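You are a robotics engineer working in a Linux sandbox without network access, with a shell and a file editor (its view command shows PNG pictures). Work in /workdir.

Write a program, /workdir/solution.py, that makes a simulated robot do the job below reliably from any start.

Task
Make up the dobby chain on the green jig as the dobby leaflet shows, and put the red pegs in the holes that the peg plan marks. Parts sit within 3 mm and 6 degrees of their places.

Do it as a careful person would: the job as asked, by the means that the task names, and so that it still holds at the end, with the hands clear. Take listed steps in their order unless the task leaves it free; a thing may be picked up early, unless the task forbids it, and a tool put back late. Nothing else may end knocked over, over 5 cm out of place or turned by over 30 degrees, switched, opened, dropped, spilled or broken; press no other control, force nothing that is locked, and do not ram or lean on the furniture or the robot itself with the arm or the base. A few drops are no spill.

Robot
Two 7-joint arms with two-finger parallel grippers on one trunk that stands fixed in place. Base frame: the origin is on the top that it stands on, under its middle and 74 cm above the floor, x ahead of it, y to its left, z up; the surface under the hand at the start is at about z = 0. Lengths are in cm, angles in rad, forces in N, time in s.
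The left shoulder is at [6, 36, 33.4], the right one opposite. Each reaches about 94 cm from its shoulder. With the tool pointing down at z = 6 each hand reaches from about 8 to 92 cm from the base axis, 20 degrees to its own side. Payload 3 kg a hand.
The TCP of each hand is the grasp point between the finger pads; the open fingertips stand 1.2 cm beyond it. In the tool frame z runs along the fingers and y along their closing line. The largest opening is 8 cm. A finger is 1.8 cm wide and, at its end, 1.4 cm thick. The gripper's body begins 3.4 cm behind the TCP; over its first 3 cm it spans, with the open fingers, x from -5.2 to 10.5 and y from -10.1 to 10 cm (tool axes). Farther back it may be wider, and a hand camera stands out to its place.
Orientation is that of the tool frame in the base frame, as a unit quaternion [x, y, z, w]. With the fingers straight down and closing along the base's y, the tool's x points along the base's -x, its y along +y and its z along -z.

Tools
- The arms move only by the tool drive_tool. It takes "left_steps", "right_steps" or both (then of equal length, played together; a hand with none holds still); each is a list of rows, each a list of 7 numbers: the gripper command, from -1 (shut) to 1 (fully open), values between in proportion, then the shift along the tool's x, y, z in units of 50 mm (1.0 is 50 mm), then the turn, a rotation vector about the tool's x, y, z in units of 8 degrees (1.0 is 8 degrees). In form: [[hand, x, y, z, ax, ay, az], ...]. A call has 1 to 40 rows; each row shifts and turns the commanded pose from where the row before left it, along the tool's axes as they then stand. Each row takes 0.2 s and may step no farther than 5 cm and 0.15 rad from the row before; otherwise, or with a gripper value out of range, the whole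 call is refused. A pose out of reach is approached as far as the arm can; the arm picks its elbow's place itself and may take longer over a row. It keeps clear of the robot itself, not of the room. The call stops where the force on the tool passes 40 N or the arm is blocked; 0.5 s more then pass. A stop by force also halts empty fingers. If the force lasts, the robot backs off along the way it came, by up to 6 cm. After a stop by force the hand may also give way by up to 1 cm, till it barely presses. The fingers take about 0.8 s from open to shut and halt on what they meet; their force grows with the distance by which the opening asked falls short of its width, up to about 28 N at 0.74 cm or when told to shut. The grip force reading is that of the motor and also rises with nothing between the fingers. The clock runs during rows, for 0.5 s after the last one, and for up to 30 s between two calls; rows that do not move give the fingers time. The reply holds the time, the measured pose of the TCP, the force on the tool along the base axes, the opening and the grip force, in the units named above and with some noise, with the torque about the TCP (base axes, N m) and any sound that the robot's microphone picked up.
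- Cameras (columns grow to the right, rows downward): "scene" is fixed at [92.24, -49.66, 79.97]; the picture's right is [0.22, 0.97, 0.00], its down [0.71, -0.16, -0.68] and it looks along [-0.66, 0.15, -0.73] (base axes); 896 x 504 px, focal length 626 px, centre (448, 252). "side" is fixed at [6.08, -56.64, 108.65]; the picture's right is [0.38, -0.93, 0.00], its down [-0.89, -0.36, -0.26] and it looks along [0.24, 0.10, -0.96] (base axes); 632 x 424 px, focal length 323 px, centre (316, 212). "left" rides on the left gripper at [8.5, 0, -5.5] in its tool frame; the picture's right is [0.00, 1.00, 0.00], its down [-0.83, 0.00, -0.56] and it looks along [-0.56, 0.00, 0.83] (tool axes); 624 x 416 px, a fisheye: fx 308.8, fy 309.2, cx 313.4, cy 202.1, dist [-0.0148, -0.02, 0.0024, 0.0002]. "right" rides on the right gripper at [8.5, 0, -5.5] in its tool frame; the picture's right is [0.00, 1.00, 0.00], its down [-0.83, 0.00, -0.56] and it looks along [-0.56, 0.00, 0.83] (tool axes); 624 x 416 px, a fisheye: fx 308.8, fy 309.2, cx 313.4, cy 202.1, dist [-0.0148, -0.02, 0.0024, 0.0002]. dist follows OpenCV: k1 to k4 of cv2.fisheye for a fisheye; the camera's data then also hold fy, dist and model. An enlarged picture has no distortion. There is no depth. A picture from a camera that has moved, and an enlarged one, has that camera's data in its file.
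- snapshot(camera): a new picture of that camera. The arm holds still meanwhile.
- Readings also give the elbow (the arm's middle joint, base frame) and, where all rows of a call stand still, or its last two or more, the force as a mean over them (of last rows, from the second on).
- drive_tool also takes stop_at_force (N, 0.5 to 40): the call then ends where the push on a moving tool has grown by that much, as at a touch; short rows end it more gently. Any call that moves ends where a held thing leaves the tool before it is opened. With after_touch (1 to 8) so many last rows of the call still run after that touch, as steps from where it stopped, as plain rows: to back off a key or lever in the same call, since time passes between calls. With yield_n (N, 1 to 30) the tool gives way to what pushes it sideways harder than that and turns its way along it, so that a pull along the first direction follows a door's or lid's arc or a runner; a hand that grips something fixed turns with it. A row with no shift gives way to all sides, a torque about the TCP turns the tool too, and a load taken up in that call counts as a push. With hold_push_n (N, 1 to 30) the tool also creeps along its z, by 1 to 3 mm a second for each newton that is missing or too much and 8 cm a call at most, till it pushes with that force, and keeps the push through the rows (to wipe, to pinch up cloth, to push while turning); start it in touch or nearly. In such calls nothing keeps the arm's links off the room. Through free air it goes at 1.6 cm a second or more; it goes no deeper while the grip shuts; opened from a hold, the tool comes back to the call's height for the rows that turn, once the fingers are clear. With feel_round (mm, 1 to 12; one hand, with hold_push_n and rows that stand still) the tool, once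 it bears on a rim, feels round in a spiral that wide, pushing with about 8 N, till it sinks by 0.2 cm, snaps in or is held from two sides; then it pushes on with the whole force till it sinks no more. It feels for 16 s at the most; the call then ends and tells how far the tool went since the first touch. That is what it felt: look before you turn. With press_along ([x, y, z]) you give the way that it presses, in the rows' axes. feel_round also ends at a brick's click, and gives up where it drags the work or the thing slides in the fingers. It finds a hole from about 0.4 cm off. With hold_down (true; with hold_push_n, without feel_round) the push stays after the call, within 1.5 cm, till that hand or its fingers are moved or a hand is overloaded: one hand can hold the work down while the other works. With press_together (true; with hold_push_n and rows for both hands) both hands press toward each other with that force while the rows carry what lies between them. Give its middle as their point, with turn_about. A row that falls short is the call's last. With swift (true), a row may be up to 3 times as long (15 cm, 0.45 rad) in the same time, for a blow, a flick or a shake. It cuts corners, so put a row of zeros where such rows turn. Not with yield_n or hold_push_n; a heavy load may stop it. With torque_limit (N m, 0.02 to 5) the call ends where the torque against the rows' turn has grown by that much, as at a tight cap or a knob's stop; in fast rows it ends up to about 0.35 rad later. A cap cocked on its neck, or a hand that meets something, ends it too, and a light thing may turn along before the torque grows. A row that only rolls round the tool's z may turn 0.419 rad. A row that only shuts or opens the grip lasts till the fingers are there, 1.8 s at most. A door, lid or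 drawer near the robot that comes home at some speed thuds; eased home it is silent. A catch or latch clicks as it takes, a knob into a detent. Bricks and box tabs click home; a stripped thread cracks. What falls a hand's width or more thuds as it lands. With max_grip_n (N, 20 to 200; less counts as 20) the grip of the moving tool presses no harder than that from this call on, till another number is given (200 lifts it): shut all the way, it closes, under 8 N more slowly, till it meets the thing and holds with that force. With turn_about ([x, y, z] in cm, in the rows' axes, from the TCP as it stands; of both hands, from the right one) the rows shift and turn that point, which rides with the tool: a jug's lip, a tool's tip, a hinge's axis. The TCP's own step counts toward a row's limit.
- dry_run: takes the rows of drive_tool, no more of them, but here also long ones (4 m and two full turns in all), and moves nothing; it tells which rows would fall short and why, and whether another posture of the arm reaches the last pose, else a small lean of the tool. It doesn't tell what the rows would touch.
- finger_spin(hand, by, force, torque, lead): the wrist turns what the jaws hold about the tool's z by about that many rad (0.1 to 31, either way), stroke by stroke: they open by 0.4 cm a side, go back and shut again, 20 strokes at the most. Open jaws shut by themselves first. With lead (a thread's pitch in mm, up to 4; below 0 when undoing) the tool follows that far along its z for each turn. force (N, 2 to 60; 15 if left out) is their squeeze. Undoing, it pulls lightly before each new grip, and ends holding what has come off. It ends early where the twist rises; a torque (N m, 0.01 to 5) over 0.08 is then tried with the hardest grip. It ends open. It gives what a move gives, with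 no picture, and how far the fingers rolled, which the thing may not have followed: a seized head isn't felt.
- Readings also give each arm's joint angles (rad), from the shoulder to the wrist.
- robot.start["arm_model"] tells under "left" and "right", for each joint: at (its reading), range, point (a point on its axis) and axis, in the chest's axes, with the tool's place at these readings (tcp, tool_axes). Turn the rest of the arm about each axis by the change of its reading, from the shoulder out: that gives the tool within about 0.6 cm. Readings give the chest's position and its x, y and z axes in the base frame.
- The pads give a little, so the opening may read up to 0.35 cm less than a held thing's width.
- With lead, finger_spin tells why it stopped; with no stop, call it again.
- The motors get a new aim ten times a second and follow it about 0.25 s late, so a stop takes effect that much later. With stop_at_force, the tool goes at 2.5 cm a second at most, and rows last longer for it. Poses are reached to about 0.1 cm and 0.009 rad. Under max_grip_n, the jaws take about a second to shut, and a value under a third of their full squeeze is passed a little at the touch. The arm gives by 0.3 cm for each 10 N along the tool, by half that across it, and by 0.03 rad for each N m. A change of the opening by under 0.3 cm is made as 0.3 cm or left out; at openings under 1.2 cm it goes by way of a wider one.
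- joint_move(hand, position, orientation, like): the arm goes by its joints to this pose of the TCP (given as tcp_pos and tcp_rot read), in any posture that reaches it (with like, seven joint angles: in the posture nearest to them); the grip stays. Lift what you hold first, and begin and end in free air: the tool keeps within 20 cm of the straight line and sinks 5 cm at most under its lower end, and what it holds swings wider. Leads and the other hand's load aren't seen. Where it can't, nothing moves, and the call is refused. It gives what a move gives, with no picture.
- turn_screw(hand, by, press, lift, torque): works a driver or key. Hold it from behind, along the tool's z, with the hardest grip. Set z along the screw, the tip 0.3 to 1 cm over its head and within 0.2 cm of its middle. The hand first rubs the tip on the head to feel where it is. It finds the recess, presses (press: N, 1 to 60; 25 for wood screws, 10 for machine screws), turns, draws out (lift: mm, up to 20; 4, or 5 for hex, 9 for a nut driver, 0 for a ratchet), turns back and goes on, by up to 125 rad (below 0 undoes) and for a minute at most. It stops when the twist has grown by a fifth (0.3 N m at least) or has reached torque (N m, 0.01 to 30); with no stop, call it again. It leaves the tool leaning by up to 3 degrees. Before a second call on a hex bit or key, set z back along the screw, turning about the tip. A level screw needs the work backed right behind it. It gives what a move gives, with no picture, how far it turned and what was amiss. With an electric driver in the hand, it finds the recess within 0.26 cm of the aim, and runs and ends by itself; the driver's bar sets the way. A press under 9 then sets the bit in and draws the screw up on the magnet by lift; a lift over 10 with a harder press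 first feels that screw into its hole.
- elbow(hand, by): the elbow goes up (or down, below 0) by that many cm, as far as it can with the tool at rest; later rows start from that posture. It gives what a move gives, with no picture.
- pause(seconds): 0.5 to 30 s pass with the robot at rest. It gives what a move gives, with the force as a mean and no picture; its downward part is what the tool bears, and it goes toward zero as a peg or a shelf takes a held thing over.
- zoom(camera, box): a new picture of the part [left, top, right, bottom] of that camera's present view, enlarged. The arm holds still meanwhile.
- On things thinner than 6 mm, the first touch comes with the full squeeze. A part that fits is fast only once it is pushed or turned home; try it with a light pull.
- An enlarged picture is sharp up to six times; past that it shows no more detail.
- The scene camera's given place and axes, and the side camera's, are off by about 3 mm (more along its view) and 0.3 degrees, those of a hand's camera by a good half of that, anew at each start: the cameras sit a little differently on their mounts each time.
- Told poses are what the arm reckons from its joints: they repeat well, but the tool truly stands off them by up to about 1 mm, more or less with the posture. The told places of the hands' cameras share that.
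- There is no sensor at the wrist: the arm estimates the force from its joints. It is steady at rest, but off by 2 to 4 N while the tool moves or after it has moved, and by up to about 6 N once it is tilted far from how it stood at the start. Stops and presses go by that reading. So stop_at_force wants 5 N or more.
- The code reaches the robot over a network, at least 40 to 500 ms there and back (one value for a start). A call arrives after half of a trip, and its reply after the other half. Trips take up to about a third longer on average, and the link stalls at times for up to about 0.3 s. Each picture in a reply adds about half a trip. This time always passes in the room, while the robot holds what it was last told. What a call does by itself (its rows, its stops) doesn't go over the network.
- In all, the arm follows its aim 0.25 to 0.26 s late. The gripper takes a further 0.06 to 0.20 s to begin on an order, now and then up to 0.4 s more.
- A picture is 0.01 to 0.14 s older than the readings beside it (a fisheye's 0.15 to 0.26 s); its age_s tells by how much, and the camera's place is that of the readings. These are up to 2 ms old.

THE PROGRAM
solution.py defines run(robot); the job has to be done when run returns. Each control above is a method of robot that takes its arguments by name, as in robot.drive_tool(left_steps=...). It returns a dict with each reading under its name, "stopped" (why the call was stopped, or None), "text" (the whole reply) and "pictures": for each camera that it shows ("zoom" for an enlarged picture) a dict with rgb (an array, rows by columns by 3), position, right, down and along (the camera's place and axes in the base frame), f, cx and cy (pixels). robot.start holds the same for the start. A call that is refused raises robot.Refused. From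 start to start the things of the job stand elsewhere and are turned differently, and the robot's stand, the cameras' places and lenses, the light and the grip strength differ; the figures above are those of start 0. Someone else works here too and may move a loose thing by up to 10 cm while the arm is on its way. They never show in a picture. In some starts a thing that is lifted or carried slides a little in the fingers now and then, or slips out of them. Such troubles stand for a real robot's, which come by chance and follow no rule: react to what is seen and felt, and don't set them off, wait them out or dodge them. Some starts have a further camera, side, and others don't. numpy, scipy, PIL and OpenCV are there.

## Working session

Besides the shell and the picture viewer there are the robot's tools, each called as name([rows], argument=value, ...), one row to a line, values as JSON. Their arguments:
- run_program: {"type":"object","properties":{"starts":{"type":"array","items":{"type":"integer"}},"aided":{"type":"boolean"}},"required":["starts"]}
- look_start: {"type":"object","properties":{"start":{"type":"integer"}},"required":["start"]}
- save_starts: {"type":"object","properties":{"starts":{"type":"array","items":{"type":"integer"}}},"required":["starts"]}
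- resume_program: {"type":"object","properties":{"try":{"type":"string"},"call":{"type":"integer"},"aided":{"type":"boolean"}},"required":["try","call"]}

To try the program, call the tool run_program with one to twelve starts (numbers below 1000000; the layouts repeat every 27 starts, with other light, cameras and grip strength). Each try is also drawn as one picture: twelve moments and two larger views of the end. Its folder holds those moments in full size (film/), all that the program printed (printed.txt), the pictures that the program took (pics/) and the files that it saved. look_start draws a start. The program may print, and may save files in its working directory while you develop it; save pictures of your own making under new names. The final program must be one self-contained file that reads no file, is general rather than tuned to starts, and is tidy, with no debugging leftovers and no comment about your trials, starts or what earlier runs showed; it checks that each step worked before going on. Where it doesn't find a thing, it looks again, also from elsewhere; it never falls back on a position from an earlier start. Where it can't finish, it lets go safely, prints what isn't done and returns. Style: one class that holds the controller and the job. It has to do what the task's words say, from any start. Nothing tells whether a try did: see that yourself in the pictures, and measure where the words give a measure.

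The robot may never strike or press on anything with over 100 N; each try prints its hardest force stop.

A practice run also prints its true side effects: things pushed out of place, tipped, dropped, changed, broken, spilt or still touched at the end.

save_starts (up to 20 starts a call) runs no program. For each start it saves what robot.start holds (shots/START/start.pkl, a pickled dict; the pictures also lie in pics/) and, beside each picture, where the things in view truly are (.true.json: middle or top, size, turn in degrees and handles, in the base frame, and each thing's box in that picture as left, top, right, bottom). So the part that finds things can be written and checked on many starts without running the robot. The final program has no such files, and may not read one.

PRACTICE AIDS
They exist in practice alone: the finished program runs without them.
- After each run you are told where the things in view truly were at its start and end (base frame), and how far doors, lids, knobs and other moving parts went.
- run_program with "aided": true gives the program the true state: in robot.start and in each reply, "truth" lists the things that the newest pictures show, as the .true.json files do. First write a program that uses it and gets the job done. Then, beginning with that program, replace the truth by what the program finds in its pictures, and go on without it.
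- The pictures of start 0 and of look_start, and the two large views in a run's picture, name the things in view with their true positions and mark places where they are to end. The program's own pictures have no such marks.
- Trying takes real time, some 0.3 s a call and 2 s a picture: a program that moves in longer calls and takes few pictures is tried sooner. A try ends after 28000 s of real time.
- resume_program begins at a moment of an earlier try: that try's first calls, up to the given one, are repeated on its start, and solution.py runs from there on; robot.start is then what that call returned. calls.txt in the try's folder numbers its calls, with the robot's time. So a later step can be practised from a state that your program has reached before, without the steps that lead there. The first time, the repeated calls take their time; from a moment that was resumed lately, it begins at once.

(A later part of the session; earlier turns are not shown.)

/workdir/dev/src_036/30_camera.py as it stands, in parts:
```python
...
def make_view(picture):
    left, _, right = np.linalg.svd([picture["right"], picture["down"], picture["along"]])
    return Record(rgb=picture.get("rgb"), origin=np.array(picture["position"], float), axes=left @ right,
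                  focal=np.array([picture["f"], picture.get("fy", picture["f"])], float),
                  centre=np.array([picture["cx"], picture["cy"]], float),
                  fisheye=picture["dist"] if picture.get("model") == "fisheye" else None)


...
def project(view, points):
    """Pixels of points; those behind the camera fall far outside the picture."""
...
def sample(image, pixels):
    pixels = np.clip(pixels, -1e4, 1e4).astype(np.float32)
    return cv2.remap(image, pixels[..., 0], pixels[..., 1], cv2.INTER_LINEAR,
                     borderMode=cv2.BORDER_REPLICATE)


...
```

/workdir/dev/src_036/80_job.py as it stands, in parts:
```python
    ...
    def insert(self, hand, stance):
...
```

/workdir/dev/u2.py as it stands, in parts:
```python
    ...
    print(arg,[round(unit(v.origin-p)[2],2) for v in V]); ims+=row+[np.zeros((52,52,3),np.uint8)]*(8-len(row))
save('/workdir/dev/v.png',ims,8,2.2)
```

View /workdir/runs/037_start111/film.png

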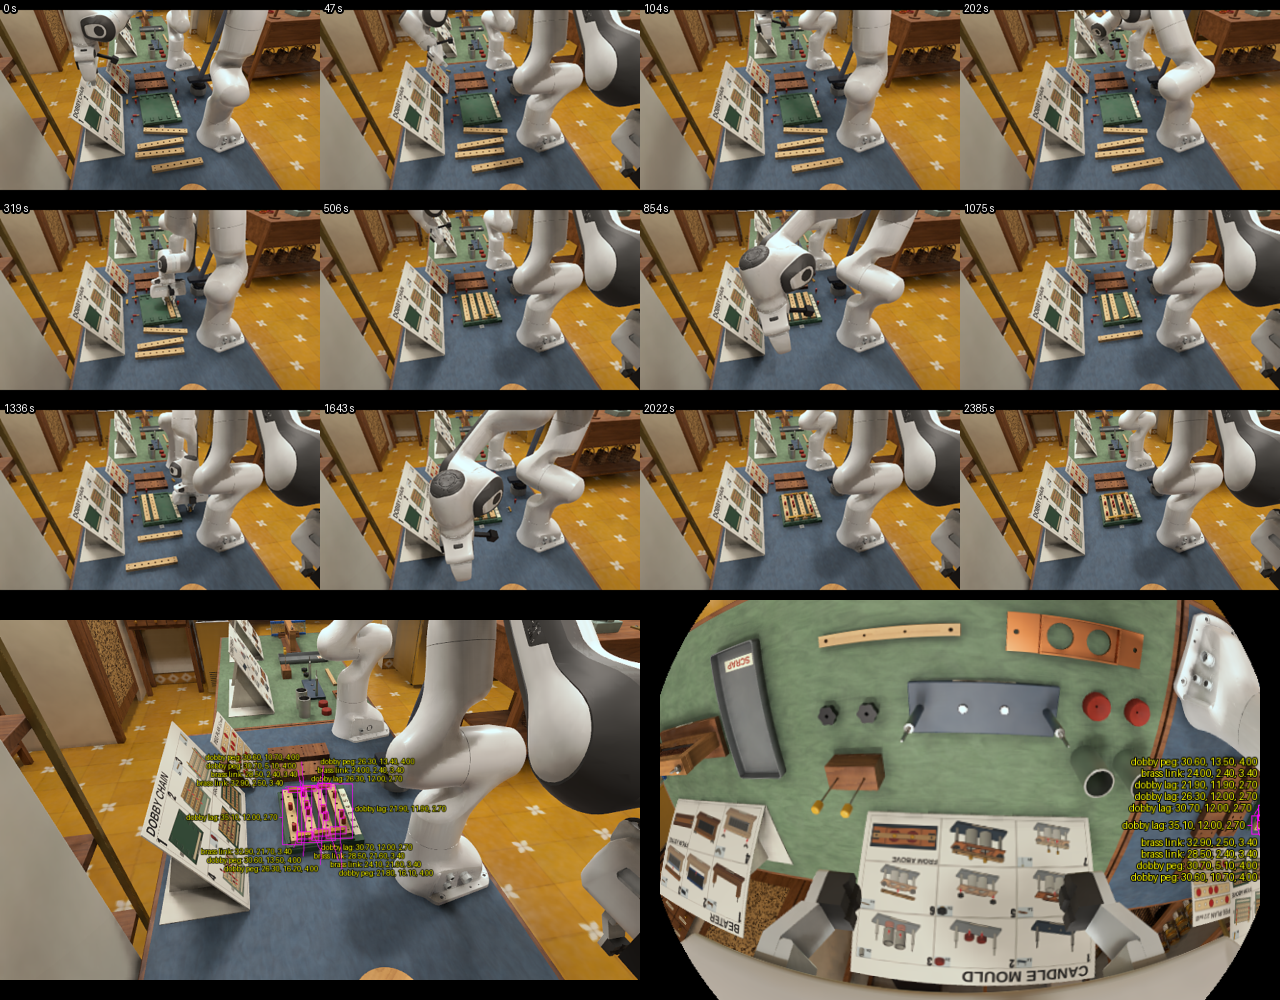

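```bash
cd /workdir; ls runs/037_start111 runs/037_start111/film; ls runs/037_start111/pics | wc -l; ls runs/037_start111/pics | tail -30; tail -5 runs/037_start111/calls.txt | cut -c1-200; cat runs/037_start111/printed.txt
```

```text
runs/037_start111:
calls.txt
film
film.png
pics
printed.txt
solution.py

runs/037_start111/film:
00_0s.png
01_47s.png
02_104s.png
03_202s.png
04_319s.png
05_506s.png
06_854s.png
07_1075s.png
08_1336s.png
09_1643s.png
10_2022s.png
11_2385s.png
596
913_zoom.json
913_zoom.png
917_zoom.json
917_zoom.png
921_zoom.json
921_zoom.png
929_zoom.json
929_zoom.png
933_zoom.json
933_zoom.png
941_zoom.json
941_zoom.png
945_zoom.json
945_zoom.png
949_zoom.json
949_zoom.png
957_zoom.json
957_zoom.png
967_zoom.json
967_zoom.png
975_zoom.json
975_zoom.png
978_zoom.json
978_zoom.png
982_zoom.json
982_zoom.png
991_zoom.json
991_zoom.png
994_zoom.json
994_zoom.png
1405 2347.6 s pause
1406 2347.7 s snapshot
1407 2379.1 s joint_move
1408 2381.7 s joint_move
1409 2385.0 s joint_move
Setback: a link does not sit in its place.
Setback: the left hand was stopped on its way.
Setback: the left hand was stopped on its way.
Setback: a link is no longer where it was seen.
Setback: the right hand was stopped on its way.
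The chain is made up and pegged.
```

```bash
cd /workdir && cat > dev/ends.py <<'EOF'
# ends.py RUN: rectified top views of the jig from the last survey of each try -> dev/v.png
import sys,glob,json,os,re,numpy as np,cv2
sys.path.insert(0,'/workdir')
exec(open('/workdir/src/10_head.py').read()); exec(open('/workdir/src/20_robot.py').read()); exec(open('/workdir/src/30_camera.py').read())
def load(f):
    d=json.load(open(f)); d['rgb']=cv2.imread(f[:-4]+'png'); return make_view(d)
def flat(v,x,y,z,half=14,n=320):
    a=np.linspace(half,-half,n); P=np.stack(np.broadcast_arrays(x+a[:,None],y+a[None,:],z),-1)
    return sample(v.rgb,project(v,P))
tiles=[]
for d in sorted(glob.glob(f'/workdir/runs/{sys.argv[1]}_start*'),key=lambda s:int(s.split('start')[1])):
    fs=sorted([f for f in glob.glob(d+'/pics/*.json') if re.search(r'_(left|right)\.json',f)],key=lambda f:int(os.path.basename(f).split('_')[0]))[-20:]
    best=None
    for f in fs[::-1]:
        v=load(f)
        for x,y in [(33.5,yy) for yy in (12,7,2,-3,-23,-33,-43)]+[(28.5,12),(28.5,7)]:
            aim=v.origin-v.axes[2]*v.origin[2]/v.axes[2,2]
            if np.hypot(aim[0]-x,aim[1]-y)<5.5 and -v.axes[2,2]>0.8:
                im=flat(v,x,y,2.0).astype(int); g=((im[...,1]>im[...,2]+8)&(im[...,1]>im[...,0]+8))
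                edge=np.zeros(g.shape,bool); edge[:,22:34]=edge[:,-34:-22]=True; edge[:60]=edge[-60:]=False; top=np.zeros(g.shape,bool); top[54:66,40:-40]=True
                s=g[edge].mean()+g[top].mean()
                if best is None or s>best[0]+0.15*(f!=best[1]): best=(s,f,x,y)
    _,f,x,y=best; im=flat(load(f),x,y,3.8)
    cv2.putText(im,d.split('start')[1]+' #'+os.path.basename(f).split('_')[0],(4,16),0,0.55,(0,255,255),2); tiles.append(im)
tiles+=[0*tiles[0]]*(-len(tiles)%4)
cv2.imwrite('/workdir/dev/v.png',np.vstack([np.hstack(tiles[i:i+4]) for i in range(0,len(tiles),4)]))
EOF
python3 dev/ends.py 037
```

```text
(no output)
```

View /workdir/dev/v.png

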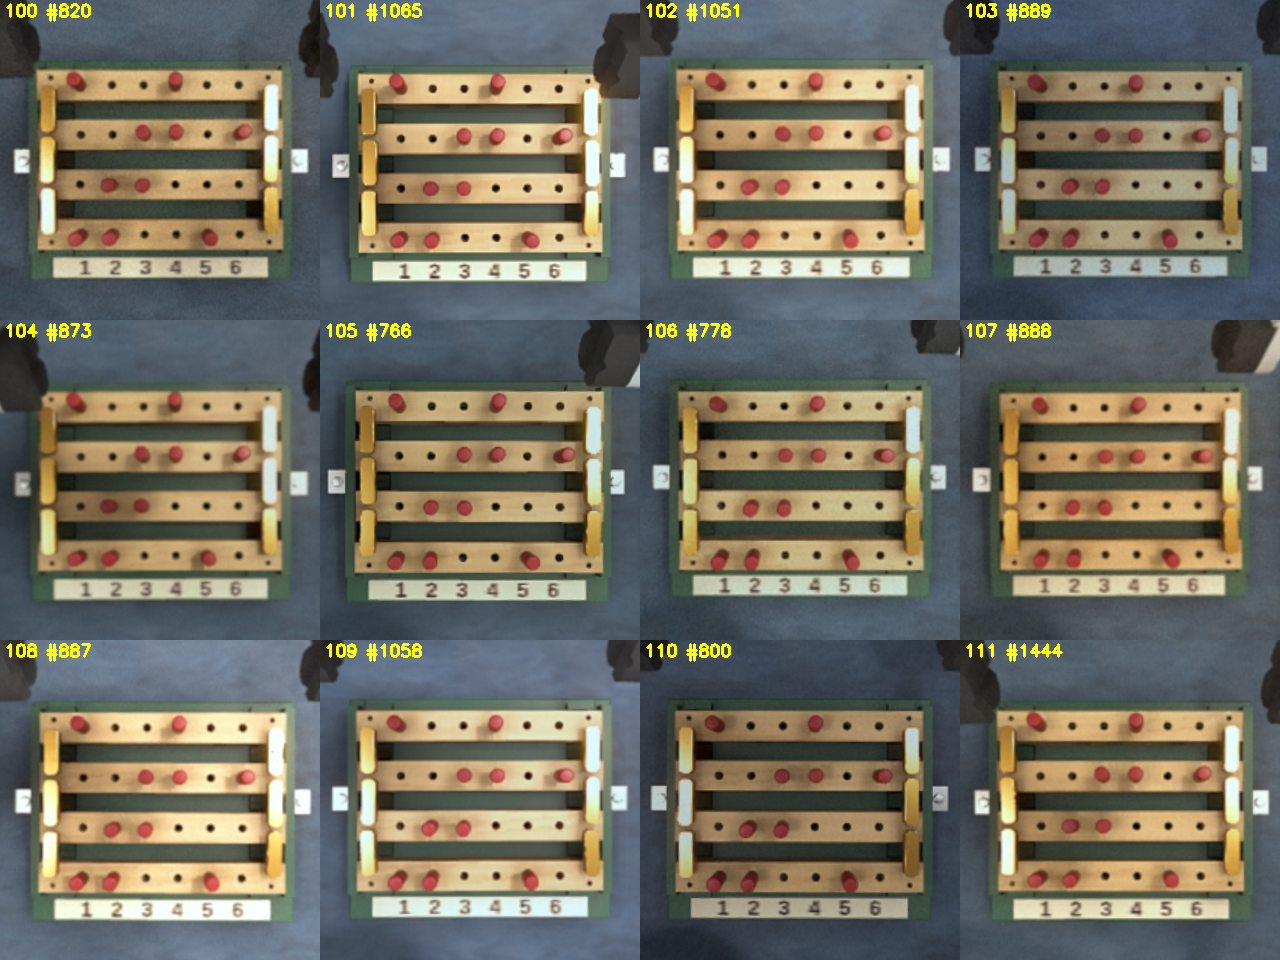

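run_program(starts=[112,113,114,115,116,117,118,119,120,121,122,123])

```text
start 112: the program ran to its end; ended at 1297 s after 836 calls; force stops 0; side effects: none; picture: runs/038_start112/film.png
truly, at the start (base frame, cm): dobby lag middle [47.2, -34.9, 0.9], turned 98.0 degrees; dobby lag middle [39.8, -12.3, 0.9], turned 23.0 degrees; dobby lag middle [33.5, -2.8, 0.9], turned 0.0 degrees; dobby lag middle [10.9, -11.2, 0.9], turned 177.0 degrees; brass link middle [24.9, -76.5, 1.1], turned -173.0 degrees; brass link middle [13.8, -54.1, 1.1], turned 86.0 degrees; brass link middle [37.0, -75.6, 1.1], turned -114.0 degrees; brass link middle [18.6, -44.6, 1.1], turned -154.0 degrees; brass link middle [46.5, -74.0, 1.1], turned 137.0 degrees; brass link middle [37.1, -49.0, 1.1], turned 92.0 degrees; dobby peg middle [13.7, -66.4, 1.8], turned 50.0 degrees; dobby peg middle [25.4, -48.7, 1.8], turned -92.0 degrees; dobby peg middle [17.0, -22.9, 1.8], turned 76.0 degrees; dobby peg middle [20.5, -24.2, 1.8], turned -105.0 degrees; dobby peg middle [46.4, -62.7, 1.8], turned -48.0 degrees; dobby peg middle [30.5, -73.9, 1.8], turned -123.0 degrees
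truly, at the end (base frame, cm): dobby lag middle [35.7, -33.0, 2.7], turned 90.0 degrees; dobby lag middle [31.3, -33.0, 2.7], turned -90.0 degrees; dobby lag middle [40.1, -33.0, 2.7], turned 90.0 degrees; dobby lag middle [26.9, -33.0, 2.7], turned -90.0 degrees; brass link middle [33.4, -42.7, 3.4], turned -91.0 degrees; brass link middle [37.9, -23.4, 3.4], turned 90.0 degrees; brass link middle [33.5, -23.4, 3.4], turned -91.0 degrees; brass link middle [37.9, -42.7, 3.4], turned -90.0 degrees; brass link middle [29.1, -23.4, 3.4], turned 90.0 degrees; brass link middle [29.0, -42.6, 3.4], turned 90.0 degrees; dobby peg middle [40.0, -26.0, 4.0], turned 124.0 degrees; dobby peg middle [35.7, -40.0, 4.0], turned -17.0 degrees; dobby peg middle [26.8, -28.8, 4.0], turned 92.0 degrees; dobby peg middle [31.3, -28.8, 4.0], turned -89.0 degrees; dobby peg middle [31.3, -31.6, 4.0], turned -92.0 degrees; dobby peg middle [35.7, -34.5, 4.0], turned -3.0 degrees
The chain is made up and pegged.

start 113: the program ran to its end; ended at 1401 s after 857 calls; force stops 0; side effects: none; picture: runs/038_start113/film.png
truly, at the start (base frame, cm): dobby lag middle [36.4, 27.6, 0.9], turned -16.0 degrees; dobby lag middle [29.8, 36.6, 0.9], turned -8.0 degrees; dobby lag middle [33.0, 42.5, 0.9], turned 1.0 degrees; dobby lag middle [24.8, 47.8, 0.9], turned -5.0 degrees; brass link middle [9.7, 1.2, 1.1], turned 0.0 degrees; brass link middle [25.6, -31.8, 1.1], turned -87.0 degrees; brass link middle [44.3, 8.0, 1.1], turned -158.0 degrees; brass link middle [48.5, -10.0, 1.1], turned 150.0 degrees; brass link middle [46.5, -2.3, 1.1], turned 129.0 degrees; brass link middle [18.4, -2.4, 1.1], turned 144.0 degrees; dobby peg middle [39.6, -1.3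, 1.8], turned 40.0 degrees; dobby peg middle [5.9, -6.2, 1.8], turned 88.0 degrees; dobby peg middle [26.4, -1.4, 1.8], turned 159.0 degrees; dobby peg middle [5.1, -12.1, 1.8], turned -94.0 degrees; dobby peg middle [15.1, 4.7, 1.8], turned 104.0 degrees; dobby peg middle [12.4, -18.7, 1.8], turned -6.0 degrees
truly, at the end (base frame, cm): dobby lag middle [31.3, 12.0, 2.7], turned -90.0 degrees; dobby lag middle [40.1, 12.0, 2.7], turned -90.0 degrees; dobby lag middle [26.9, 12.0, 2.7], turned -90.0 degrees; dobby lag middle [35.7, 12.0, 2.7], turned -90.0 degrees; brass link middle [37.9, 2.4, 3.4], turned -90.0 degrees; brass link middle [37.8, 21.5, 3.4], turned -90.0 degrees; brass link middle [29.0, 2.4, 3.4], turned 91.0 degrees; brass link middle [33.5, 21.6, 3.4], turned 89.0 degrees; brass link middle [33.4, 2.4, 3.4], turned 89.0 degrees; brass link middle [29.0, 21.6, 3.4], turned 91.0 degrees; dobby peg middle [40.1, 10.6, 4.0], turned 55.0 degrees; dobby peg middle [35.6, 4.9, 4.0], turned -151.0 degrees; dobby peg middle [26.9, 16.2, 4.0], turned 135.0 degrees; dobby peg middle [31.2, 13.4, 4.0], turned -94.0 degrees; dobby peg middle [26.9, 18.9, 4.0], turned 104.0 degrees; dobby peg middle [31.3, 16.3, 4.0], turned 9.0 degrees
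Setback: the left hand was stopped on its way.
Setback: a lag slipped out of the left hand.
The chain is made up and pegged.

start 114: the program ran to its end; ended at 1561 s after 1012 calls; force stops 0; side effects: none; picture: runs/038_start114/film.png
truly, at the start (base frame, cm): dobby lag middle [37.1, 24.9, 0.9], turned 8.0 degrees; dobby lag middle [31.9, 31.9, 0.9], turned -1.0 degrees; dobby lag middle [30.7, 38.5, 0.9], turned -3.0 degrees; dobby lag middle [39.9, 44.4, 0.9], turned 4.0 degrees; brass link middle [39.3, -7.7, 0.6], turned -52.0 degrees; brass link middle [35.3, -21.3, 1.1], turned 80.0 degrees; brass link middle [41.1, -33.3, 1.1], turned -92.0 degrees; brass link middle [15.8, 3.0, 1.1], turned 40.0 degrees; brass link middle [31.0, -39.2, 1.1], turned 26.0 degrees; brass link middle [44.9, -0.2, 1.1], turned 160.0 degrees; dobby peg middle [43.7, -6.5, 1.8], turned -9.0 degrees; dobby peg middle [49.7, -24.7, 1.8], turned 64.0 degrees; dobby peg middle [34.3, -7.1, 2.1], turned -144.0 degrees; dobby peg middle [23.6, -34.7, 1.8], turned -10.0 degrees; dobby peg middle [35.0, -38.8, 1.8], turned -58.0 degrees; dobby peg middle [16.9, -6.2, 1.8], turned -141.0 degrees
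truly, at the end (base frame, cm): dobby lag middle [35.7, 7.0, 2.7], turned -90.0 degrees; dobby lag middle [31.3, 7.0, 2.7], turned -90.0 degrees; dobby lag middle [26.9, 7.0, 2.7], turned -90.0 degrees; dobby lag middle [40.1, 7.0, 2.7], turned -90.0 degrees; brass link middle [29.1, 16.6, 3.4], turned -90.0 degrees; brass link middle [29.0, -2.6, 3.4], turned 90.0 degrees; brass link middle [33.4, -2.6, 3.4], turned -91.0 degrees; brass link middle [37.9, 16.5, 3.4], turned 90.0 degrees; brass link middle [37.9, -2.7, 3.4], turned 91.0 degrees; brass link middle [33.4, 16.6, 3.4], turned 89.0 degrees; dobby peg middle [26.9, 14.0, 4.0], turned 120.0 degrees; dobby peg middle [26.8, 2.8, 4.0], turned 108.0 degrees; dobby peg middle [26.8, 11.2, 4.0], turned -175.0 degrees; dobby peg middle [40.1, 5.6, 4.0], turned 66.0 degrees; dobby peg middle [31.2, 8.4, 4.0], turned 2.0 degrees; dobby peg middle [35.6, 5.6, 4.0], turned -126.0 degrees
Setback: the left hand was stopped on its way.
Setback: a peg is no longer where it was seen.
The chain is made up and pegged.

start 115: the program ran to its end; ended at 1455 s after 939 calls; force stops 0; side effects: none; picture: runs/038_start115/film.png
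truly, at the start (base frame, cm): dobby lag middle [33.9, 25.0, 0.9], turned -1.0 degrees; dobby lag middle [38.6, 31.4, 0.9], turned 5.0 degrees; dobby lag middle [33.5, 37.2, 0.9], turned 0.0 degrees; dobby lag middle [26.1, 43.3, 0.9], turned 9.0 degrees; brass link middle [16.0, 0.3, 1.1], turned 127.0 degrees; brass link middle [47.8, -9.5, 1.1], turned 16.0 degrees; brass link middle [37.8, -39.4, 1.1], turned -92.0 degrees; brass link middle [52.9, -34.2, 1.1], turned -7.0 degrees; brass link middle [41.5, -7.4, 1.1], turned 145.0 degrees; brass link middle [29.2, -37.0, 1.1], turned 128.0 degrees; dobby peg middle [13.3, -8.7, 1.8], turned 55.0 degrees; dobby peg middle [49.6, -22.1, 1.8], turned -96.0 degrees; dobby peg middle [43.7, 8.5, 1.8], turned -40.0 degrees; dobby peg middle [30.9, -8.1, 1.8], turned 153.0 degrees; dobby peg middle [12.7, -25.3, 0.6], turned -33.0 degrees; dobby peg middle [18.8, -20.8, 1.8], turned -24.0 degrees
truly, at the end (base frame, cm): dobby lag middle [31.3, 7.0, 2.7], turned 90.0 degrees; dobby lag middle [40.1, 7.0, 2.7], turned -90.0 degrees; dobby lag middle [26.9, 7.0, 2.7], turned -90.0 degrees; dobby lag middle [35.7, 7.0, 2.7], turned -90.0 degrees; brass link middle [37.9, 16.7, 3.4], turned -89.0 degrees; brass link middle [33.5, -2.6, 3.4], turned -90.0 degrees; brass link middle [29.0, -2.6, 3.4], turned -90.0 degrees; brass link middle [33.4, 16.7, 3.4], turned -90.0 degrees; brass link middle [37.9, -2.6, 3.4], turned 91.0 degrees; brass link middle [29.0, 16.6, 3.4], turned 91.0 degrees; dobby peg middle [40.0, 14.1, 4.0], turned 100.0 degrees; dobby peg middle [31.2, 11.2, 4.0], turned -51.0 degrees; dobby peg middle [26.8, 2.8, 4.0], turned -84.0 degrees; dobby peg middle [35.6, 8.5, 4.0], turned 153.0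 degrees; dobby peg middle [40.1, 5.7, 4.0], turned -167.0 degrees; dobby peg middle [31.2, 8.4, 4.0], turned 6.0 degrees
Setback: a peg is no longer where it was seen.
The chain is made up and pegged.

start 116: the program ran to its end; ended at 2265 s after 1152 calls; force stops 0; side effects: none; picture: runs/038_start116/film.png
truly, at the start (base frame, cm): dobby lag middle [35.8, 25.1, 0.9], turned 1.0 degrees; dobby lag middle [35.3, 32.1, 0.9], turned 1.0 degrees; dobby lag middle [36.2, 36.9, 0.9], turned -1.0 degrees; dobby lag middle [36.9, 45.7, 0.9], turned 5.0 degrees; brass link middle [40.1, -36.7, 1.1], turned -55.0 degrees; brass link middle [16.7, 6.0, 1.1], turned -168.0 degrees; brass link middle [43.0, -21.6, 1.1], turned 85.0 degrees; brass link middle [13.0, -10.4, 1.1], turned 24.0 degrees; brass link middle [12.0, -23.4, 1.1], turned -166.0 degrees; brass link middle [33.5, -37.3, 1.1], turned 98.0 degrees; dobby peg middle [18.8, 14.8, 0.6], turned -92.0 degrees; dobby peg middle [17.0, -18.4, 1.8], turned 57.0 degrees; dobby peg middle [45.0, -1.1, 0.6], turned 83.0 degrees; dobby peg middle [46.1, 7.2, 1.8], turned 137.0 degrees; dobby peg middle [50.0, 1.7, 1.8], turned 5.0 degrees; dobby peg middle [14.9, -28.5, 1.8], turned -140.0 degrees
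truly, at the end (base frame, cm): dobby lag middle [26.9, 7.0, 2.7], turned 90.0 degrees; dobby lag middle [35.7, 7.0, 2.7], turned 90.0 degrees; dobby lag middle [31.3, 7.0, 2.7], turned -90.0 degrees; dobby lag middle [40.1, 7.0, 2.7], turned 90.0 degrees; brass link middle [33.4, 16.6, 3.4], turned -89.0 degrees; brass link middle [33.5, -2.5, 3.4], turned 91.0 degrees; brass link middle [29.0, 16.6, 3.4], turned 88.0 degrees; brass link middle [37.8, 16.6, 3.4], turned -92.0 degrees; brass link middle [37.8, -2.5, 3.4], turned -90.0 degrees; brass link middle [29.1, -2.6, 3.4], turned 89.0 degrees; dobby peg middle [26.9, 14.0, 4.0], turned 131.0 degrees; dobby peg middle [26.9, 2.9, 4.0], turned 74.0 degrees; dobby peg middle [26.9, 11.2, 4.0], turned 103.0 degrees; dobby peg middle [40.0, 14.0, 4.0], turned 124.0 degrees; dobby peg middle [35.6, 8.5, 4.0], turned -40.0 degrees; dobby peg middle [40.1, 5.6, 4.0], turned 132.0 degrees
Setback: a lag slipped out of the left hand.
Setback: the left arm was stopped on its way.
Setback: the right hand closed on 0.0 cm instead of a link.
Setback: a link slipped out of the right hand.
The chain is made up and pegged.

start 117: the program ran to its end; ended at 2133 s after 1122 calls; force stops 0; side effects: none; picture: runs/038_start117/film.png
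truly, at the start (base frame, cm): dobby lag middle [22.8, -16.3, 0.9], turned 20.0 degrees; dobby lag middle [37.6, -7.2, 0.9], turned 0.0 degrees; dobby lag middle [33.5, -2.8, 0.9], turned 0.0 degrees; dobby lag middle [31.6, 5.4, 0.9], turned 2.0 degrees; brass link middle [46.1, -40.4, 1.1], turned -19.0 degrees; brass link middle [49.8, -68.8, 1.1], turned -9.0 degrees; brass link middle [31.8, -75.3, 1.1], turned 7.0 degrees; brass link middle [33.5, -49.4, 1.1], turned 54.0 degrees; brass link middle [23.7, -59.6, 1.1], turned 88.0 degrees; brass link middle [44.7, -46.7, 1.1], turned 127.0 degrees; dobby peg middle [13.6, -53.4, 1.8], turned 3.0 degrees; dobby peg middle [13.9, -49.1, 1.8], turned -36.0 degrees; dobby peg middle [35.4, -79.9, 1.8], turned -42.0 degrees; dobby peg middle [28.5, -46.2, 1.8], turned -23.0 degrees; dobby peg middle [49.8, -43.8, 1.8], turned 6.0 degrees; dobby peg middle [25.9, -76.1, 1.8], turned 128.0 degrees
truly, at the end (base frame, cm): dobby lag middle [35.7, -33.0, 2.7], turned 90.0 degrees; dobby lag middle [31.3, -33.0, 2.7], turned -90.0 degrees; dobby lag middle [40.1, -33.0, 2.7], turned -90.0 degrees; dobby lag middle [26.9, -33.0, 2.7], turned -90.0 degrees; brass link middle [33.5, -23.5, 3.4], turned 89.0 degrees; brass link middle [37.8, -42.6, 3.4], turned 91.0 degrees; brass link middle [33.4, -42.7, 3.4], turned -91.0 degrees; brass link middle [29.1, -23.3, 3.4], turned 90.0 degrees; brass link middle [29.1, -42.5, 3.4], turned -90.0 degrees; brass link middle [37.8, -23.4, 3.4], turned 91.0 degrees; dobby peg middle [40.1, -34.4, 4.0], turned 63.0 degrees; dobby peg middle [31.2, -28.8, 4.0], turned 69.0 degrees; dobby peg middle [26.8, -37.2, 4.0], turned -27.0 degrees; dobby peg middle [40.1, -26.0, 4.0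], turned 67.0 degrees; dobby peg middle [26.8, -28.8, 4.0], turned -54.0 degrees; dobby peg middle [26.8, -26.0, 4.0], turned -143.0 degrees
Setback: a link is no longer where it was seen.
Setback: a link is no longer where it was seen.
Setback: a link is no longer where it was seen.
Setback: the left hand closed on 0.0 cm instead of a link.
The chain is made up and pegged.

start 118: the program ran to its end; ended at 1689 s after 1031 calls; force stops 0; side effects: none; picture: runs/038_start118/film.png
truly, at the start (base frame, cm): dobby lag middle [37.9, 26.4, 0.9], turned 4.0 degrees; dobby lag middle [33.5, 31.6, 0.9], turned 0.0 degrees; dobby lag middle [30.8, 38.4, 0.9], turned -1.0 degrees; dobby lag middle [36.5, 43.3, 0.9], turned 0.0 degrees; brass link middle [46.5, -3.6, 1.1], turned 110.0 degrees; brass link middle [4.7, -19.3, 1.1], turned 157.0 degrees; brass link middle [31.2, -33.8, 1.1], turned -81.0 degrees; brass link middle [52.8, -36.6, 1.1], turned -160.0 degrees; brass link middle [20.5, -0.1, 1.1], turned 136.0 degrees; brass link middle [51.4, -22.7, 1.1], turned -155.0 degrees; dobby peg middle [8.9, -7.5, 1.8], turned 55.0 degrees; dobby peg middle [38.1, -34.5, 1.8], turned -139.0 degrees; dobby peg middle [48.3, 12.3, 1.8], turned 8.0 degrees; dobby peg middle [39.4, -43.2, 1.8], turned -67.0 degrees; dobby peg middle [13.7, 0.7, 1.8], turned -22.0 degrees; dobby peg middle [13.7, 13.0, 1.8], turned -13.0 degrees
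truly, at the end (base frame, cm): dobby lag middle [35.7, 7.0, 2.7], turned -90.0 degrees; dobby lag middle [40.1, 7.0, 2.7], turned 90.0 degrees; dobby lag middle [26.9, 7.0, 2.7], turned -90.0 degrees; dobby lag middle [31.3, 7.0, 2.7], turned -90.0 degrees; brass link middle [33.5, -2.6, 3.4], turned 90.0 degrees; brass link middle [37.9, 16.6, 3.4], turned -90.0 degrees; brass link middle [29.0, 16.6, 3.4], turned -91.0 degrees; brass link middle [37.9, -2.7, 3.4], turned -91.0 degrees; brass link middle [29.0, -2.6, 3.4], turned 90.0 degrees; brass link middle [33.5, 16.6, 3.4], turned 90.0 degrees; dobby peg middle [40.0, 13.9, 4.0], turned 107.0 degrees; dobby peg middle [31.3, 8.3, 4.0], turned -79.0 degrees; dobby peg middle [26.8, 11.1, 4.0], turned 30.0 degrees; dobby peg middle [26.9, 2.8, 4.0], turned -8.0 degrees; dobby peg middle [35.6, 8.4, 4.0], turned -113.0 degrees; dobby peg middle [35.6, 5.6, 4.0], turned -28.0 degrees
Setback: the left hand was stopped on its way.
Setback: a link slipped out of the right hand.
Setback: a link slipped out of the right hand.
The chain is made up and pegged.

start 119: the program ran to its end; ended at 1768 s after 1051 calls; force stops 0; side effects: none; picture: runs/038_start119/film.png
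truly, at the start (base frame, cm): dobby lag middle [35.8, -23.7, 0.9], turned 5.0 degrees; dobby lag middle [34.1, -18.1, 0.9], turned 2.0 degrees; dobby lag middle [36.9, -12.5, 0.9], turned -2.0 degrees; dobby lag middle [34.2, -6.3, 0.9], turned -177.0 degrees; brass link middle [23.8, -57.2, 1.1], turned -100.0 degrees; brass link middle [45.1, -52.6, 0.6], turned -36.0 degrees; brass link middle [19.9, -56.1, 1.1], turned -97.0 degrees; brass link middle [36.8, -90.9, 1.1], turned -95.0 degrees; brass link middle [12.2, -71.5, 1.1], turned 164.0 degrees; brass link middle [14.5, -80.2, 1.1], turned 102.0 degrees; dobby peg middle [15.0, -49.6, 1.8], turned 158.0 degrees; dobby peg middle [37.1, -57.0, 1.8], turned -93.0 degrees; dobby peg middle [18.8, -31.9, 0.6], turned 87.0 degrees; dobby peg middle [16.7, -59.9, 1.8], turned -165.0 degrees; dobby peg middle [15.6, -65.3, 1.8], turned -179.0 degrees; dobby peg middle [35.8, -70.6, 1.8], turned 171.0 degrees
truly, at the end (base frame, cm): dobby lag middle [40.1, -43.0, 2.7], turned -90.0 degrees; dobby lag middle [26.9, -43.0, 2.7], turned -90.0 degrees; dobby lag middle [31.3, -43.0, 2.7], turned -90.0 degrees; dobby lag middle [35.7, -43.0, 2.7], turned 90.0 degrees; brass link middle [33.5, -33.3, 3.4], turned -90.0 degrees; brass link middle [29.1, -33.4, 3.4], turned 90.0 degrees; brass link middle [29.1, -52.5, 3.4], turned -89.0 degrees; brass link middle [37.9, -52.6, 3.4], turned -91.0 degrees; brass link middle [37.9, -33.3, 3.4], turned -91.0 degrees; brass link middle [33.5, -52.5, 3.4], turned 91.0 degrees; dobby peg middle [35.7, -44.4, 4.0], turned -127.0 degrees; dobby peg middle [40.0, -36.0, 4.0], turned -3.0 degrees; dobby peg middle [26.9, -36.0, 4.0], turned 172.0 degrees; dobby peg middle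 [40.0, -44.4, 4.0], turned -115.0 degrees; dobby peg middle [35.7, -49.9, 4.0], turned -164.0 degrees; dobby peg middle [35.7, -41.6, 4.0], turned -159.0 degrees
Setback: the left hand closed on 0.0 cm instead of a peg.
Setback: a peg slipped out of the left hand.
The chain is made up and pegged.

start 120: the program ran to its end; ended at 1767 s after 1113 calls; force stops 0; side effects: none; picture: runs/038_start120/film.png
truly, at the start (base frame, cm): dobby lag middle [32.3, 20.9, 0.9], turned -3.0 degrees; dobby lag middle [33.5, 26.6, 0.9], turned 2.0 degrees; dobby lag middle [34.0, 32.2, 0.9], turned 5.0 degrees; dobby lag middle [35.2, 39.5, 0.9], turned -3.0 degrees; brass link middle [5.0, -23.0, 1.1], turned -73.0 degrees; brass link middle [49.9, -33.9, 1.1], turned 8.0 degrees; brass link middle [16.8, -29.3, 1.1], turned -90.0 degrees; brass link middle [32.6, -42.0, 1.1], turned 163.0 degrees; brass link middle [8.2, -11.1, 1.1], turned 163.0 degrees; brass link middle [10.5, -23.9, 1.1], turned -139.0 degrees; dobby peg middle [48.6, -23.6, 1.8], turned 135.0 degrees; dobby peg middle [36.8, -10.9, 0.6], turned 89.0 degrees; dobby peg middle [18.2, -12.8, 1.8], turned -158.0 degrees; dobby peg middle [26.8, -12.5, 0.6], turned -2.0 degrees; dobby peg middle [44.3, -5.0, 1.8], turned 44.0 degrees; dobby peg middle [45.0, -1.4, 1.8], turned 109.0 degrees
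truly, at the end (base frame, cm): dobby lag middle [26.9, 2.0, 2.7], turned -90.0 degrees; dobby lag middle [40.1, 2.0, 2.7], turned 90.0 degrees; dobby lag middle [35.7, 2.0, 2.7], turned 90.0 degrees; dobby lag middle [31.3, 2.0, 2.7], turned -90.0 degrees; brass link middle [29.0, -7.6, 3.4], turned -90.0 degrees; brass link middle [37.9, 11.5, 3.4], turned 90.0 degrees; brass link middle [33.4, -7.6, 3.4], turned 89.0 degrees; brass link middle [37.8, -7.6, 3.4], turned -90.0 degrees; brass link middle [33.5, 11.6, 3.4], turned -90.0 degrees; brass link middle [29.0, 11.6, 3.4], turned 90.0 degrees; dobby peg middle [26.8, 6.1, 4.0], turned 180.0 degrees; dobby peg middle [40.1, 9.0, 4.0], turned 62.0 degrees; dobby peg middle [35.6, 3.4, 4.0], turned -128.0 degrees; dobby peg middle [35.6, 0.5, 4.0], turned -3.0 degrees; dobby peg middle [26.8, -2.3, 4.0], turned 74.0 degrees; dobby peg middle [31.2, 3.3, 4.0], turned 139.0 degrees
Setback: the right hand was stopped on its way.
Setback: a link does not sit in its place.
The chain is made up and pegged.

start 121: the program ran to its end; ended at 2081 s after 1055 calls; force stops 0; side effects: none; picture: runs/038_start121/film.png
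truly, at the start (base frame, cm): dobby lag middle [20.6, 25.0, 0.9], turned 17.0 degrees; dobby lag middle [46.6, 10.0, 0.9], turned -102.0 degrees; dobby lag middle [28.1, 36.3, 0.9], turned -11.0 degrees; dobby lag middle [31.1, 45.9, 0.9], turned 4.0 degrees; brass link middle [15.0, -26.1, 1.1], turned -139.0 degrees; brass link middle [35.9, -21.2, 1.1], turned -70.0 degrees; brass link middle [11.4, -19.5, 1.1], turned 114.0 degrees; brass link middle [48.9, -6.7, 1.1], turned -40.0 degrees; brass link middle [9.2, -14.0, 1.1], turned -91.0 degrees; brass link middle [46.7, -21.3, 1.1], turned 72.0 degrees; dobby peg middle [24.2, -34.5, 1.8], turned -142.0 degrees; dobby peg middle [15.3, -10.9, 1.8], turned -55.0 degrees; dobby peg middle [32.9, -33.7, 1.8], turned 117.0 degrees; dobby peg middle [16.5, 2.2, 1.8], turned -34.0 degrees; dobby peg middle [25.9, -6.3, 1.8], turned -6.0 degrees; dobby peg middle [20.0, 16.5, 1.8], turned -6.0 degrees
truly, at the end (base frame, cm): dobby lag middle [31.3, 7.0, 2.7], turned 90.0 degrees; dobby lag middle [40.1, 7.0, 2.7], turned -90.0 degrees; dobby lag middle [35.7, 7.0, 2.7], turned -90.0 degrees; dobby lag middle [26.9, 7.0, 2.7], turned -90.0 degrees; brass link middle [29.0, -2.6, 3.4], turned 90.0 degrees; brass link middle [33.5, 16.6, 3.4], turned -90.0 degrees; brass link middle [37.9, 16.6, 3.4], turned 89.0 degrees; brass link middle [37.9, -2.6, 3.4], turned -91.0 degrees; brass link middle [33.4, -2.7, 3.4], turned 90.0 degrees; brass link middle [29.0, 16.6, 3.4], turned -90.0 degrees; dobby peg middle [35.7, 0.0, 4.0], turned -67.0 degrees; dobby peg middle [40.0, 14.0, 4.0], turned -7.0 degrees; dobby peg middle [26.8, 2.8, 4.0], turned -153.0 degrees; dobby peg middle [35.7, 5.6, 4.0], turned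 -34.0 degrees; dobby peg middle [26.8, 13.9, 4.0], turned -21.0 degrees; dobby peg middle [26.8, 11.1, 4.0], turned -21.0 degrees
Setback: a link is no longer where it was seen.
Setback: a link slipped out of the right hand.
Setback: the left hand closed on 0.0 cm instead of a link.
The chain is made up and pegged.

start 122: the program ran to its end; ended at 1104 s after 718 calls; force stops 0; side effects: none; picture: runs/038_start122/film.png
truly, at the start (base frame, cm): dobby lag middle [37.2, 14.9, 0.9], turned -4.0 degrees; dobby lag middle [22.2, 21.5, 0.9], turned -175.0 degrees; dobby lag middle [34.8, 27.6, 0.9], turned 0.0 degrees; dobby lag middle [33.9, 32.8, 0.9], turned 1.0 degrees; brass link middle [25.9, -46.8, 1.1], turned 89.0 degrees; brass link middle [20.6, -8.7, 1.1], turned 30.0 degrees; brass link middle [9.5, -21.1, 1.1], turned -169.0 degrees; brass link middle [51.9, -38.2, 1.1], turned -180.0 degrees; brass link middle [40.8, -45.4, 1.1], turned 42.0 degrees; brass link middle [46.7, -9.1, 1.1], turned -44.0 degrees; dobby peg middle [46.6, -50.3, 1.8], turned -137.0 degrees; dobby peg middle [28.7, -43.3, 1.8], turned 17.0 degrees; dobby peg middle [44.0, -2.9, 1.8], turned 160.0 degrees; dobby peg middle [50.7, -23.0, 1.8], turned -67.0 degrees; dobby peg middle [20.8, -15.0, 1.8], turned 42.0 degrees; dobby peg middle [42.1, -17.3, 1.8], turned -90.0 degrees
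truly, at the end (base frame, cm): dobby lag middle [40.1, -3.0, 2.7], turned 90.0 degrees; dobby lag middle [35.7, -3.0, 2.7], turned -90.0 degrees; dobby lag middle [31.3, -3.0, 2.7], turned 90.0 degrees; dobby lag middle [26.9, -3.0, 2.7], turned 90.0 degrees; brass link middle [33.4, -12.7, 3.4], turned 90.0 degrees; brass link middle [37.9, -12.6, 3.4], turned -89.0 degrees; brass link middle [29.0, -12.6, 3.4], turned -91.0 degrees; brass link middle [29.1, 6.6, 3.4], turned -91.0 degrees; brass link middle [33.5, 6.6, 3.4], turned 90.0 degrees; brass link middle [37.9, 6.6, 3.4], turned -89.0 degrees; dobby peg middle [35.6, -4.5, 4.0], turned -62.0 degrees; dobby peg middle [26.9, 4.0, 4.0], turned 91.0 degrees; dobby peg middle [40.0, -4.3, 4.0], turned 145.0 degrees; dobby peg middle [31.3, 1.2, 4.0], turned -22.0 degrees; dobby peg middle [31.3, -1.6, 4.0], turned 56.0 degrees; dobby peg middle [26.8, 1.3, 4.0], turned -91.0 degrees
The chain is made up and pegged.

start 123: the program ran to its end; ended at 1397 s after 823 calls; force stops 0; side effects: none; picture: runs/038_start123/film.png
truly, at the start (base frame, cm): dobby lag middle [16.3, 19.8, 0.9], turned 30.0 degrees; dobby lag middle [39.3, 24.4, 0.9], turned -14.0 degrees; dobby lag middle [33.0, 32.7, 0.9], turned -8.0 degrees; dobby lag middle [38.6, 45.0, 0.9], turned -172.0 degrees; brass link middle [35.3, -32.9, 0.6], turned -160.0 degrees; brass link middle [8.7, -8.2, 1.1], turned 2.0 degrees; brass link middle [30.1, -37.2, 1.1], turned -136.0 degrees; brass link middle [31.8, -7.5, 0.9], turned -17.0 degrees; brass link middle [16.2, -5.5, 1.1], turned 83.0 degrees; brass link middle [51.0, -20.6, 1.1], turned -137.0 degrees; dobby peg middle [40.0, -37.5, 1.8], turned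 -145.0 degrees; dobby peg middle [18.1, 9.6, 1.8], turned 39.0 degrees; dobby peg middle [21.1, 5.4, 1.8], turned -60.0 degrees; dobby peg middle [48.5, -7.4, 1.8], turned 155.0 degrees; dobby peg middle [44.5, 17.3, 1.8], turned 154.0 degrees; dobby peg middle [51.7, -1.4, 1.8], turned -162.0 degrees
truly, at the end (base frame, cm): dobby lag middle [26.9, 7.0, 2.7], turned 90.0 degrees; dobby lag middle [35.7, 6.9, 2.7], turned 90.0 degrees; dobby lag middle [40.1, 7.0, 2.7], turned 90.0 degrees; dobby lag middle [31.3, 7.0, 2.7], turned 90.0 degrees; brass link middle [29.1, 16.6, 3.4], turned -91.0 degrees; brass link middle [37.9, -2.6, 3.4], turned -89.0 degrees; brass link middle [37.8, 16.6, 3.4], turned -89.0 degrees; brass link middle [33.5, 16.5, 3.4], turned -89.0 degrees; brass link middle [33.4, -2.6, 3.4], turned -90.0 degrees; brass link middle [29.1, -2.6, 3.4], turned -91.0 degrees; dobby peg middle [31.3, 11.1, 4.0], turned -85.0 degrees; dobby peg middle [40.0, 14.0, 4.0], turned 24.0 degrees; dobby peg middle [26.8, 13.9, 4.0], turned -60.0 degrees; dobby peg middle [40.0, 5.6, 4.0], turned 169.0 degrees; dobby peg middle [26.8, 11.1, 4.0], turned -162.0 degrees; dobby peg middle [35.7, 8.3, 4.0], turned -132.0 degrees
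The chain is made up and pegged.
```

```bash
cd /workdir; python3 dev/ends.py 038; cmp solution.py dev/plain_037.py && echo same; cat runs/03[78]_start*/printed.txt | sort | uniq -c | sort -rn
```

```text
same
     24 The chain is made up and pegged.
     11 Setback: a link is no longer where it was seen.
      6 Setback: the right hand was stopped on its way.
      5 Setback: the left hand was stopped on its way.
      4 Setback: a peg is no longer where it was seen.
      4 Setback: a link slipped out of the right hand.
      2 Setback: the left hand closed on 0.0 cm instead of a link.
      2 Setback: a peg slipped out of the left hand.
      2 Setback: a link does not sit in its place.
      2 Setback: a lag slipped out of the left hand.
      1 Setback: the right hand closed on 0.0 cm instead of a link.
      1 Setback: the left hand closed on 0.0 cm instead of a peg.
      1 Setback: the left arm was stopped on its way.
```

View /workdir/dev/v.png

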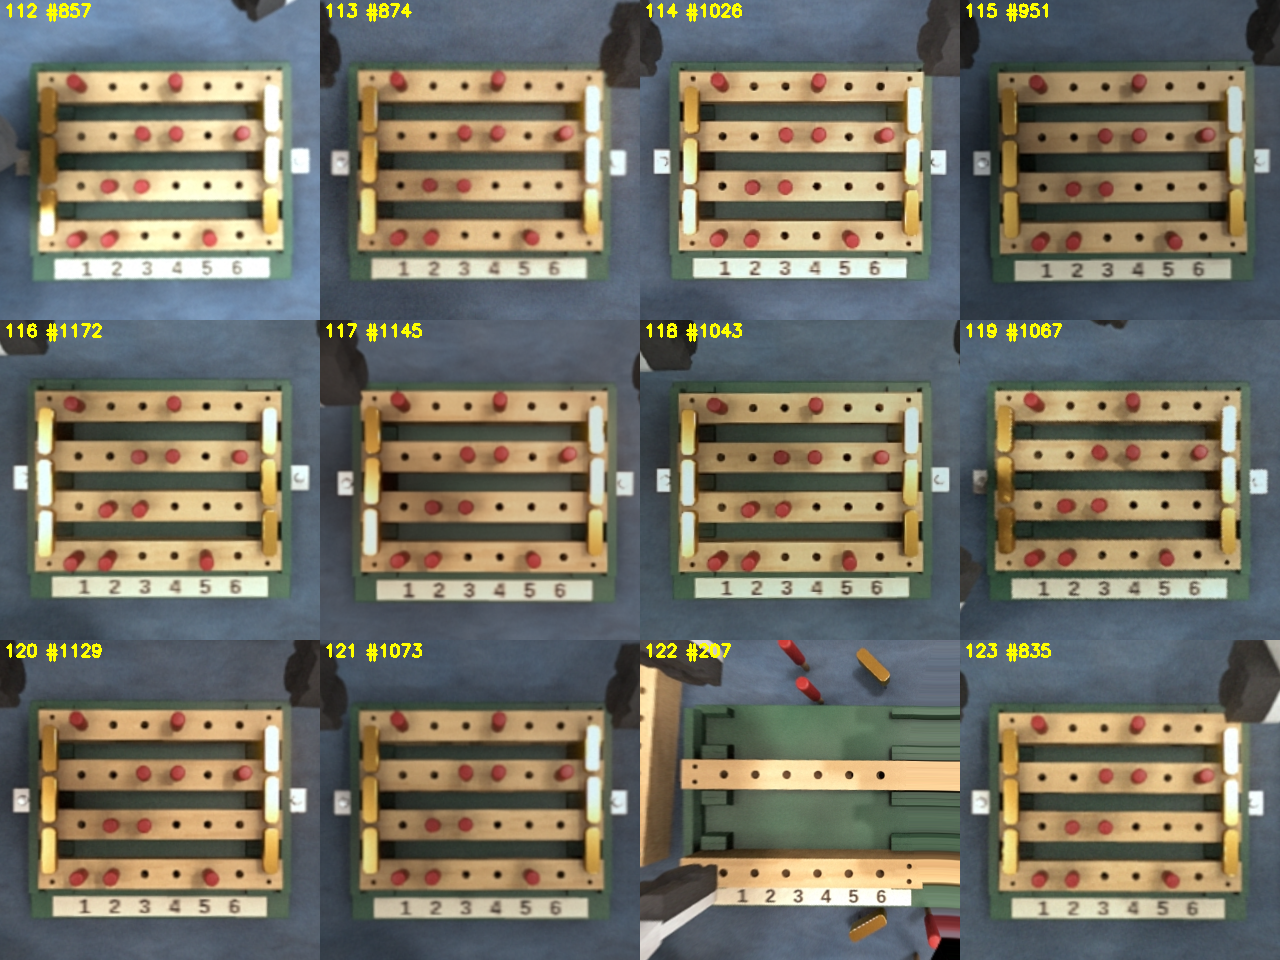

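```bash
cd /workdir && python3 - <<'EOF'
s=open('dev/ends.py').read()
s=s.replace("    best=None\n","    num=lambda f:int(os.path.basename(f).split('_')[0]); fs=[f for f in fs if num(f)>num(fs[-1])-90]\n    best=None\n")
s=s.replace("_start*'","_start{sys.argv[2] if len(sys.argv)>2 else \"*\"}'")
open('dev/ends.py','w').write(s)
EOF
python3 dev/ends.py 038 122 && python3 -c "
import cv2; im=cv2.imread('/workdir/dev/v.png'); cv2.imwrite('/workdir/dev/v.png',im[:,:320])"
```

```text
(no output)
```

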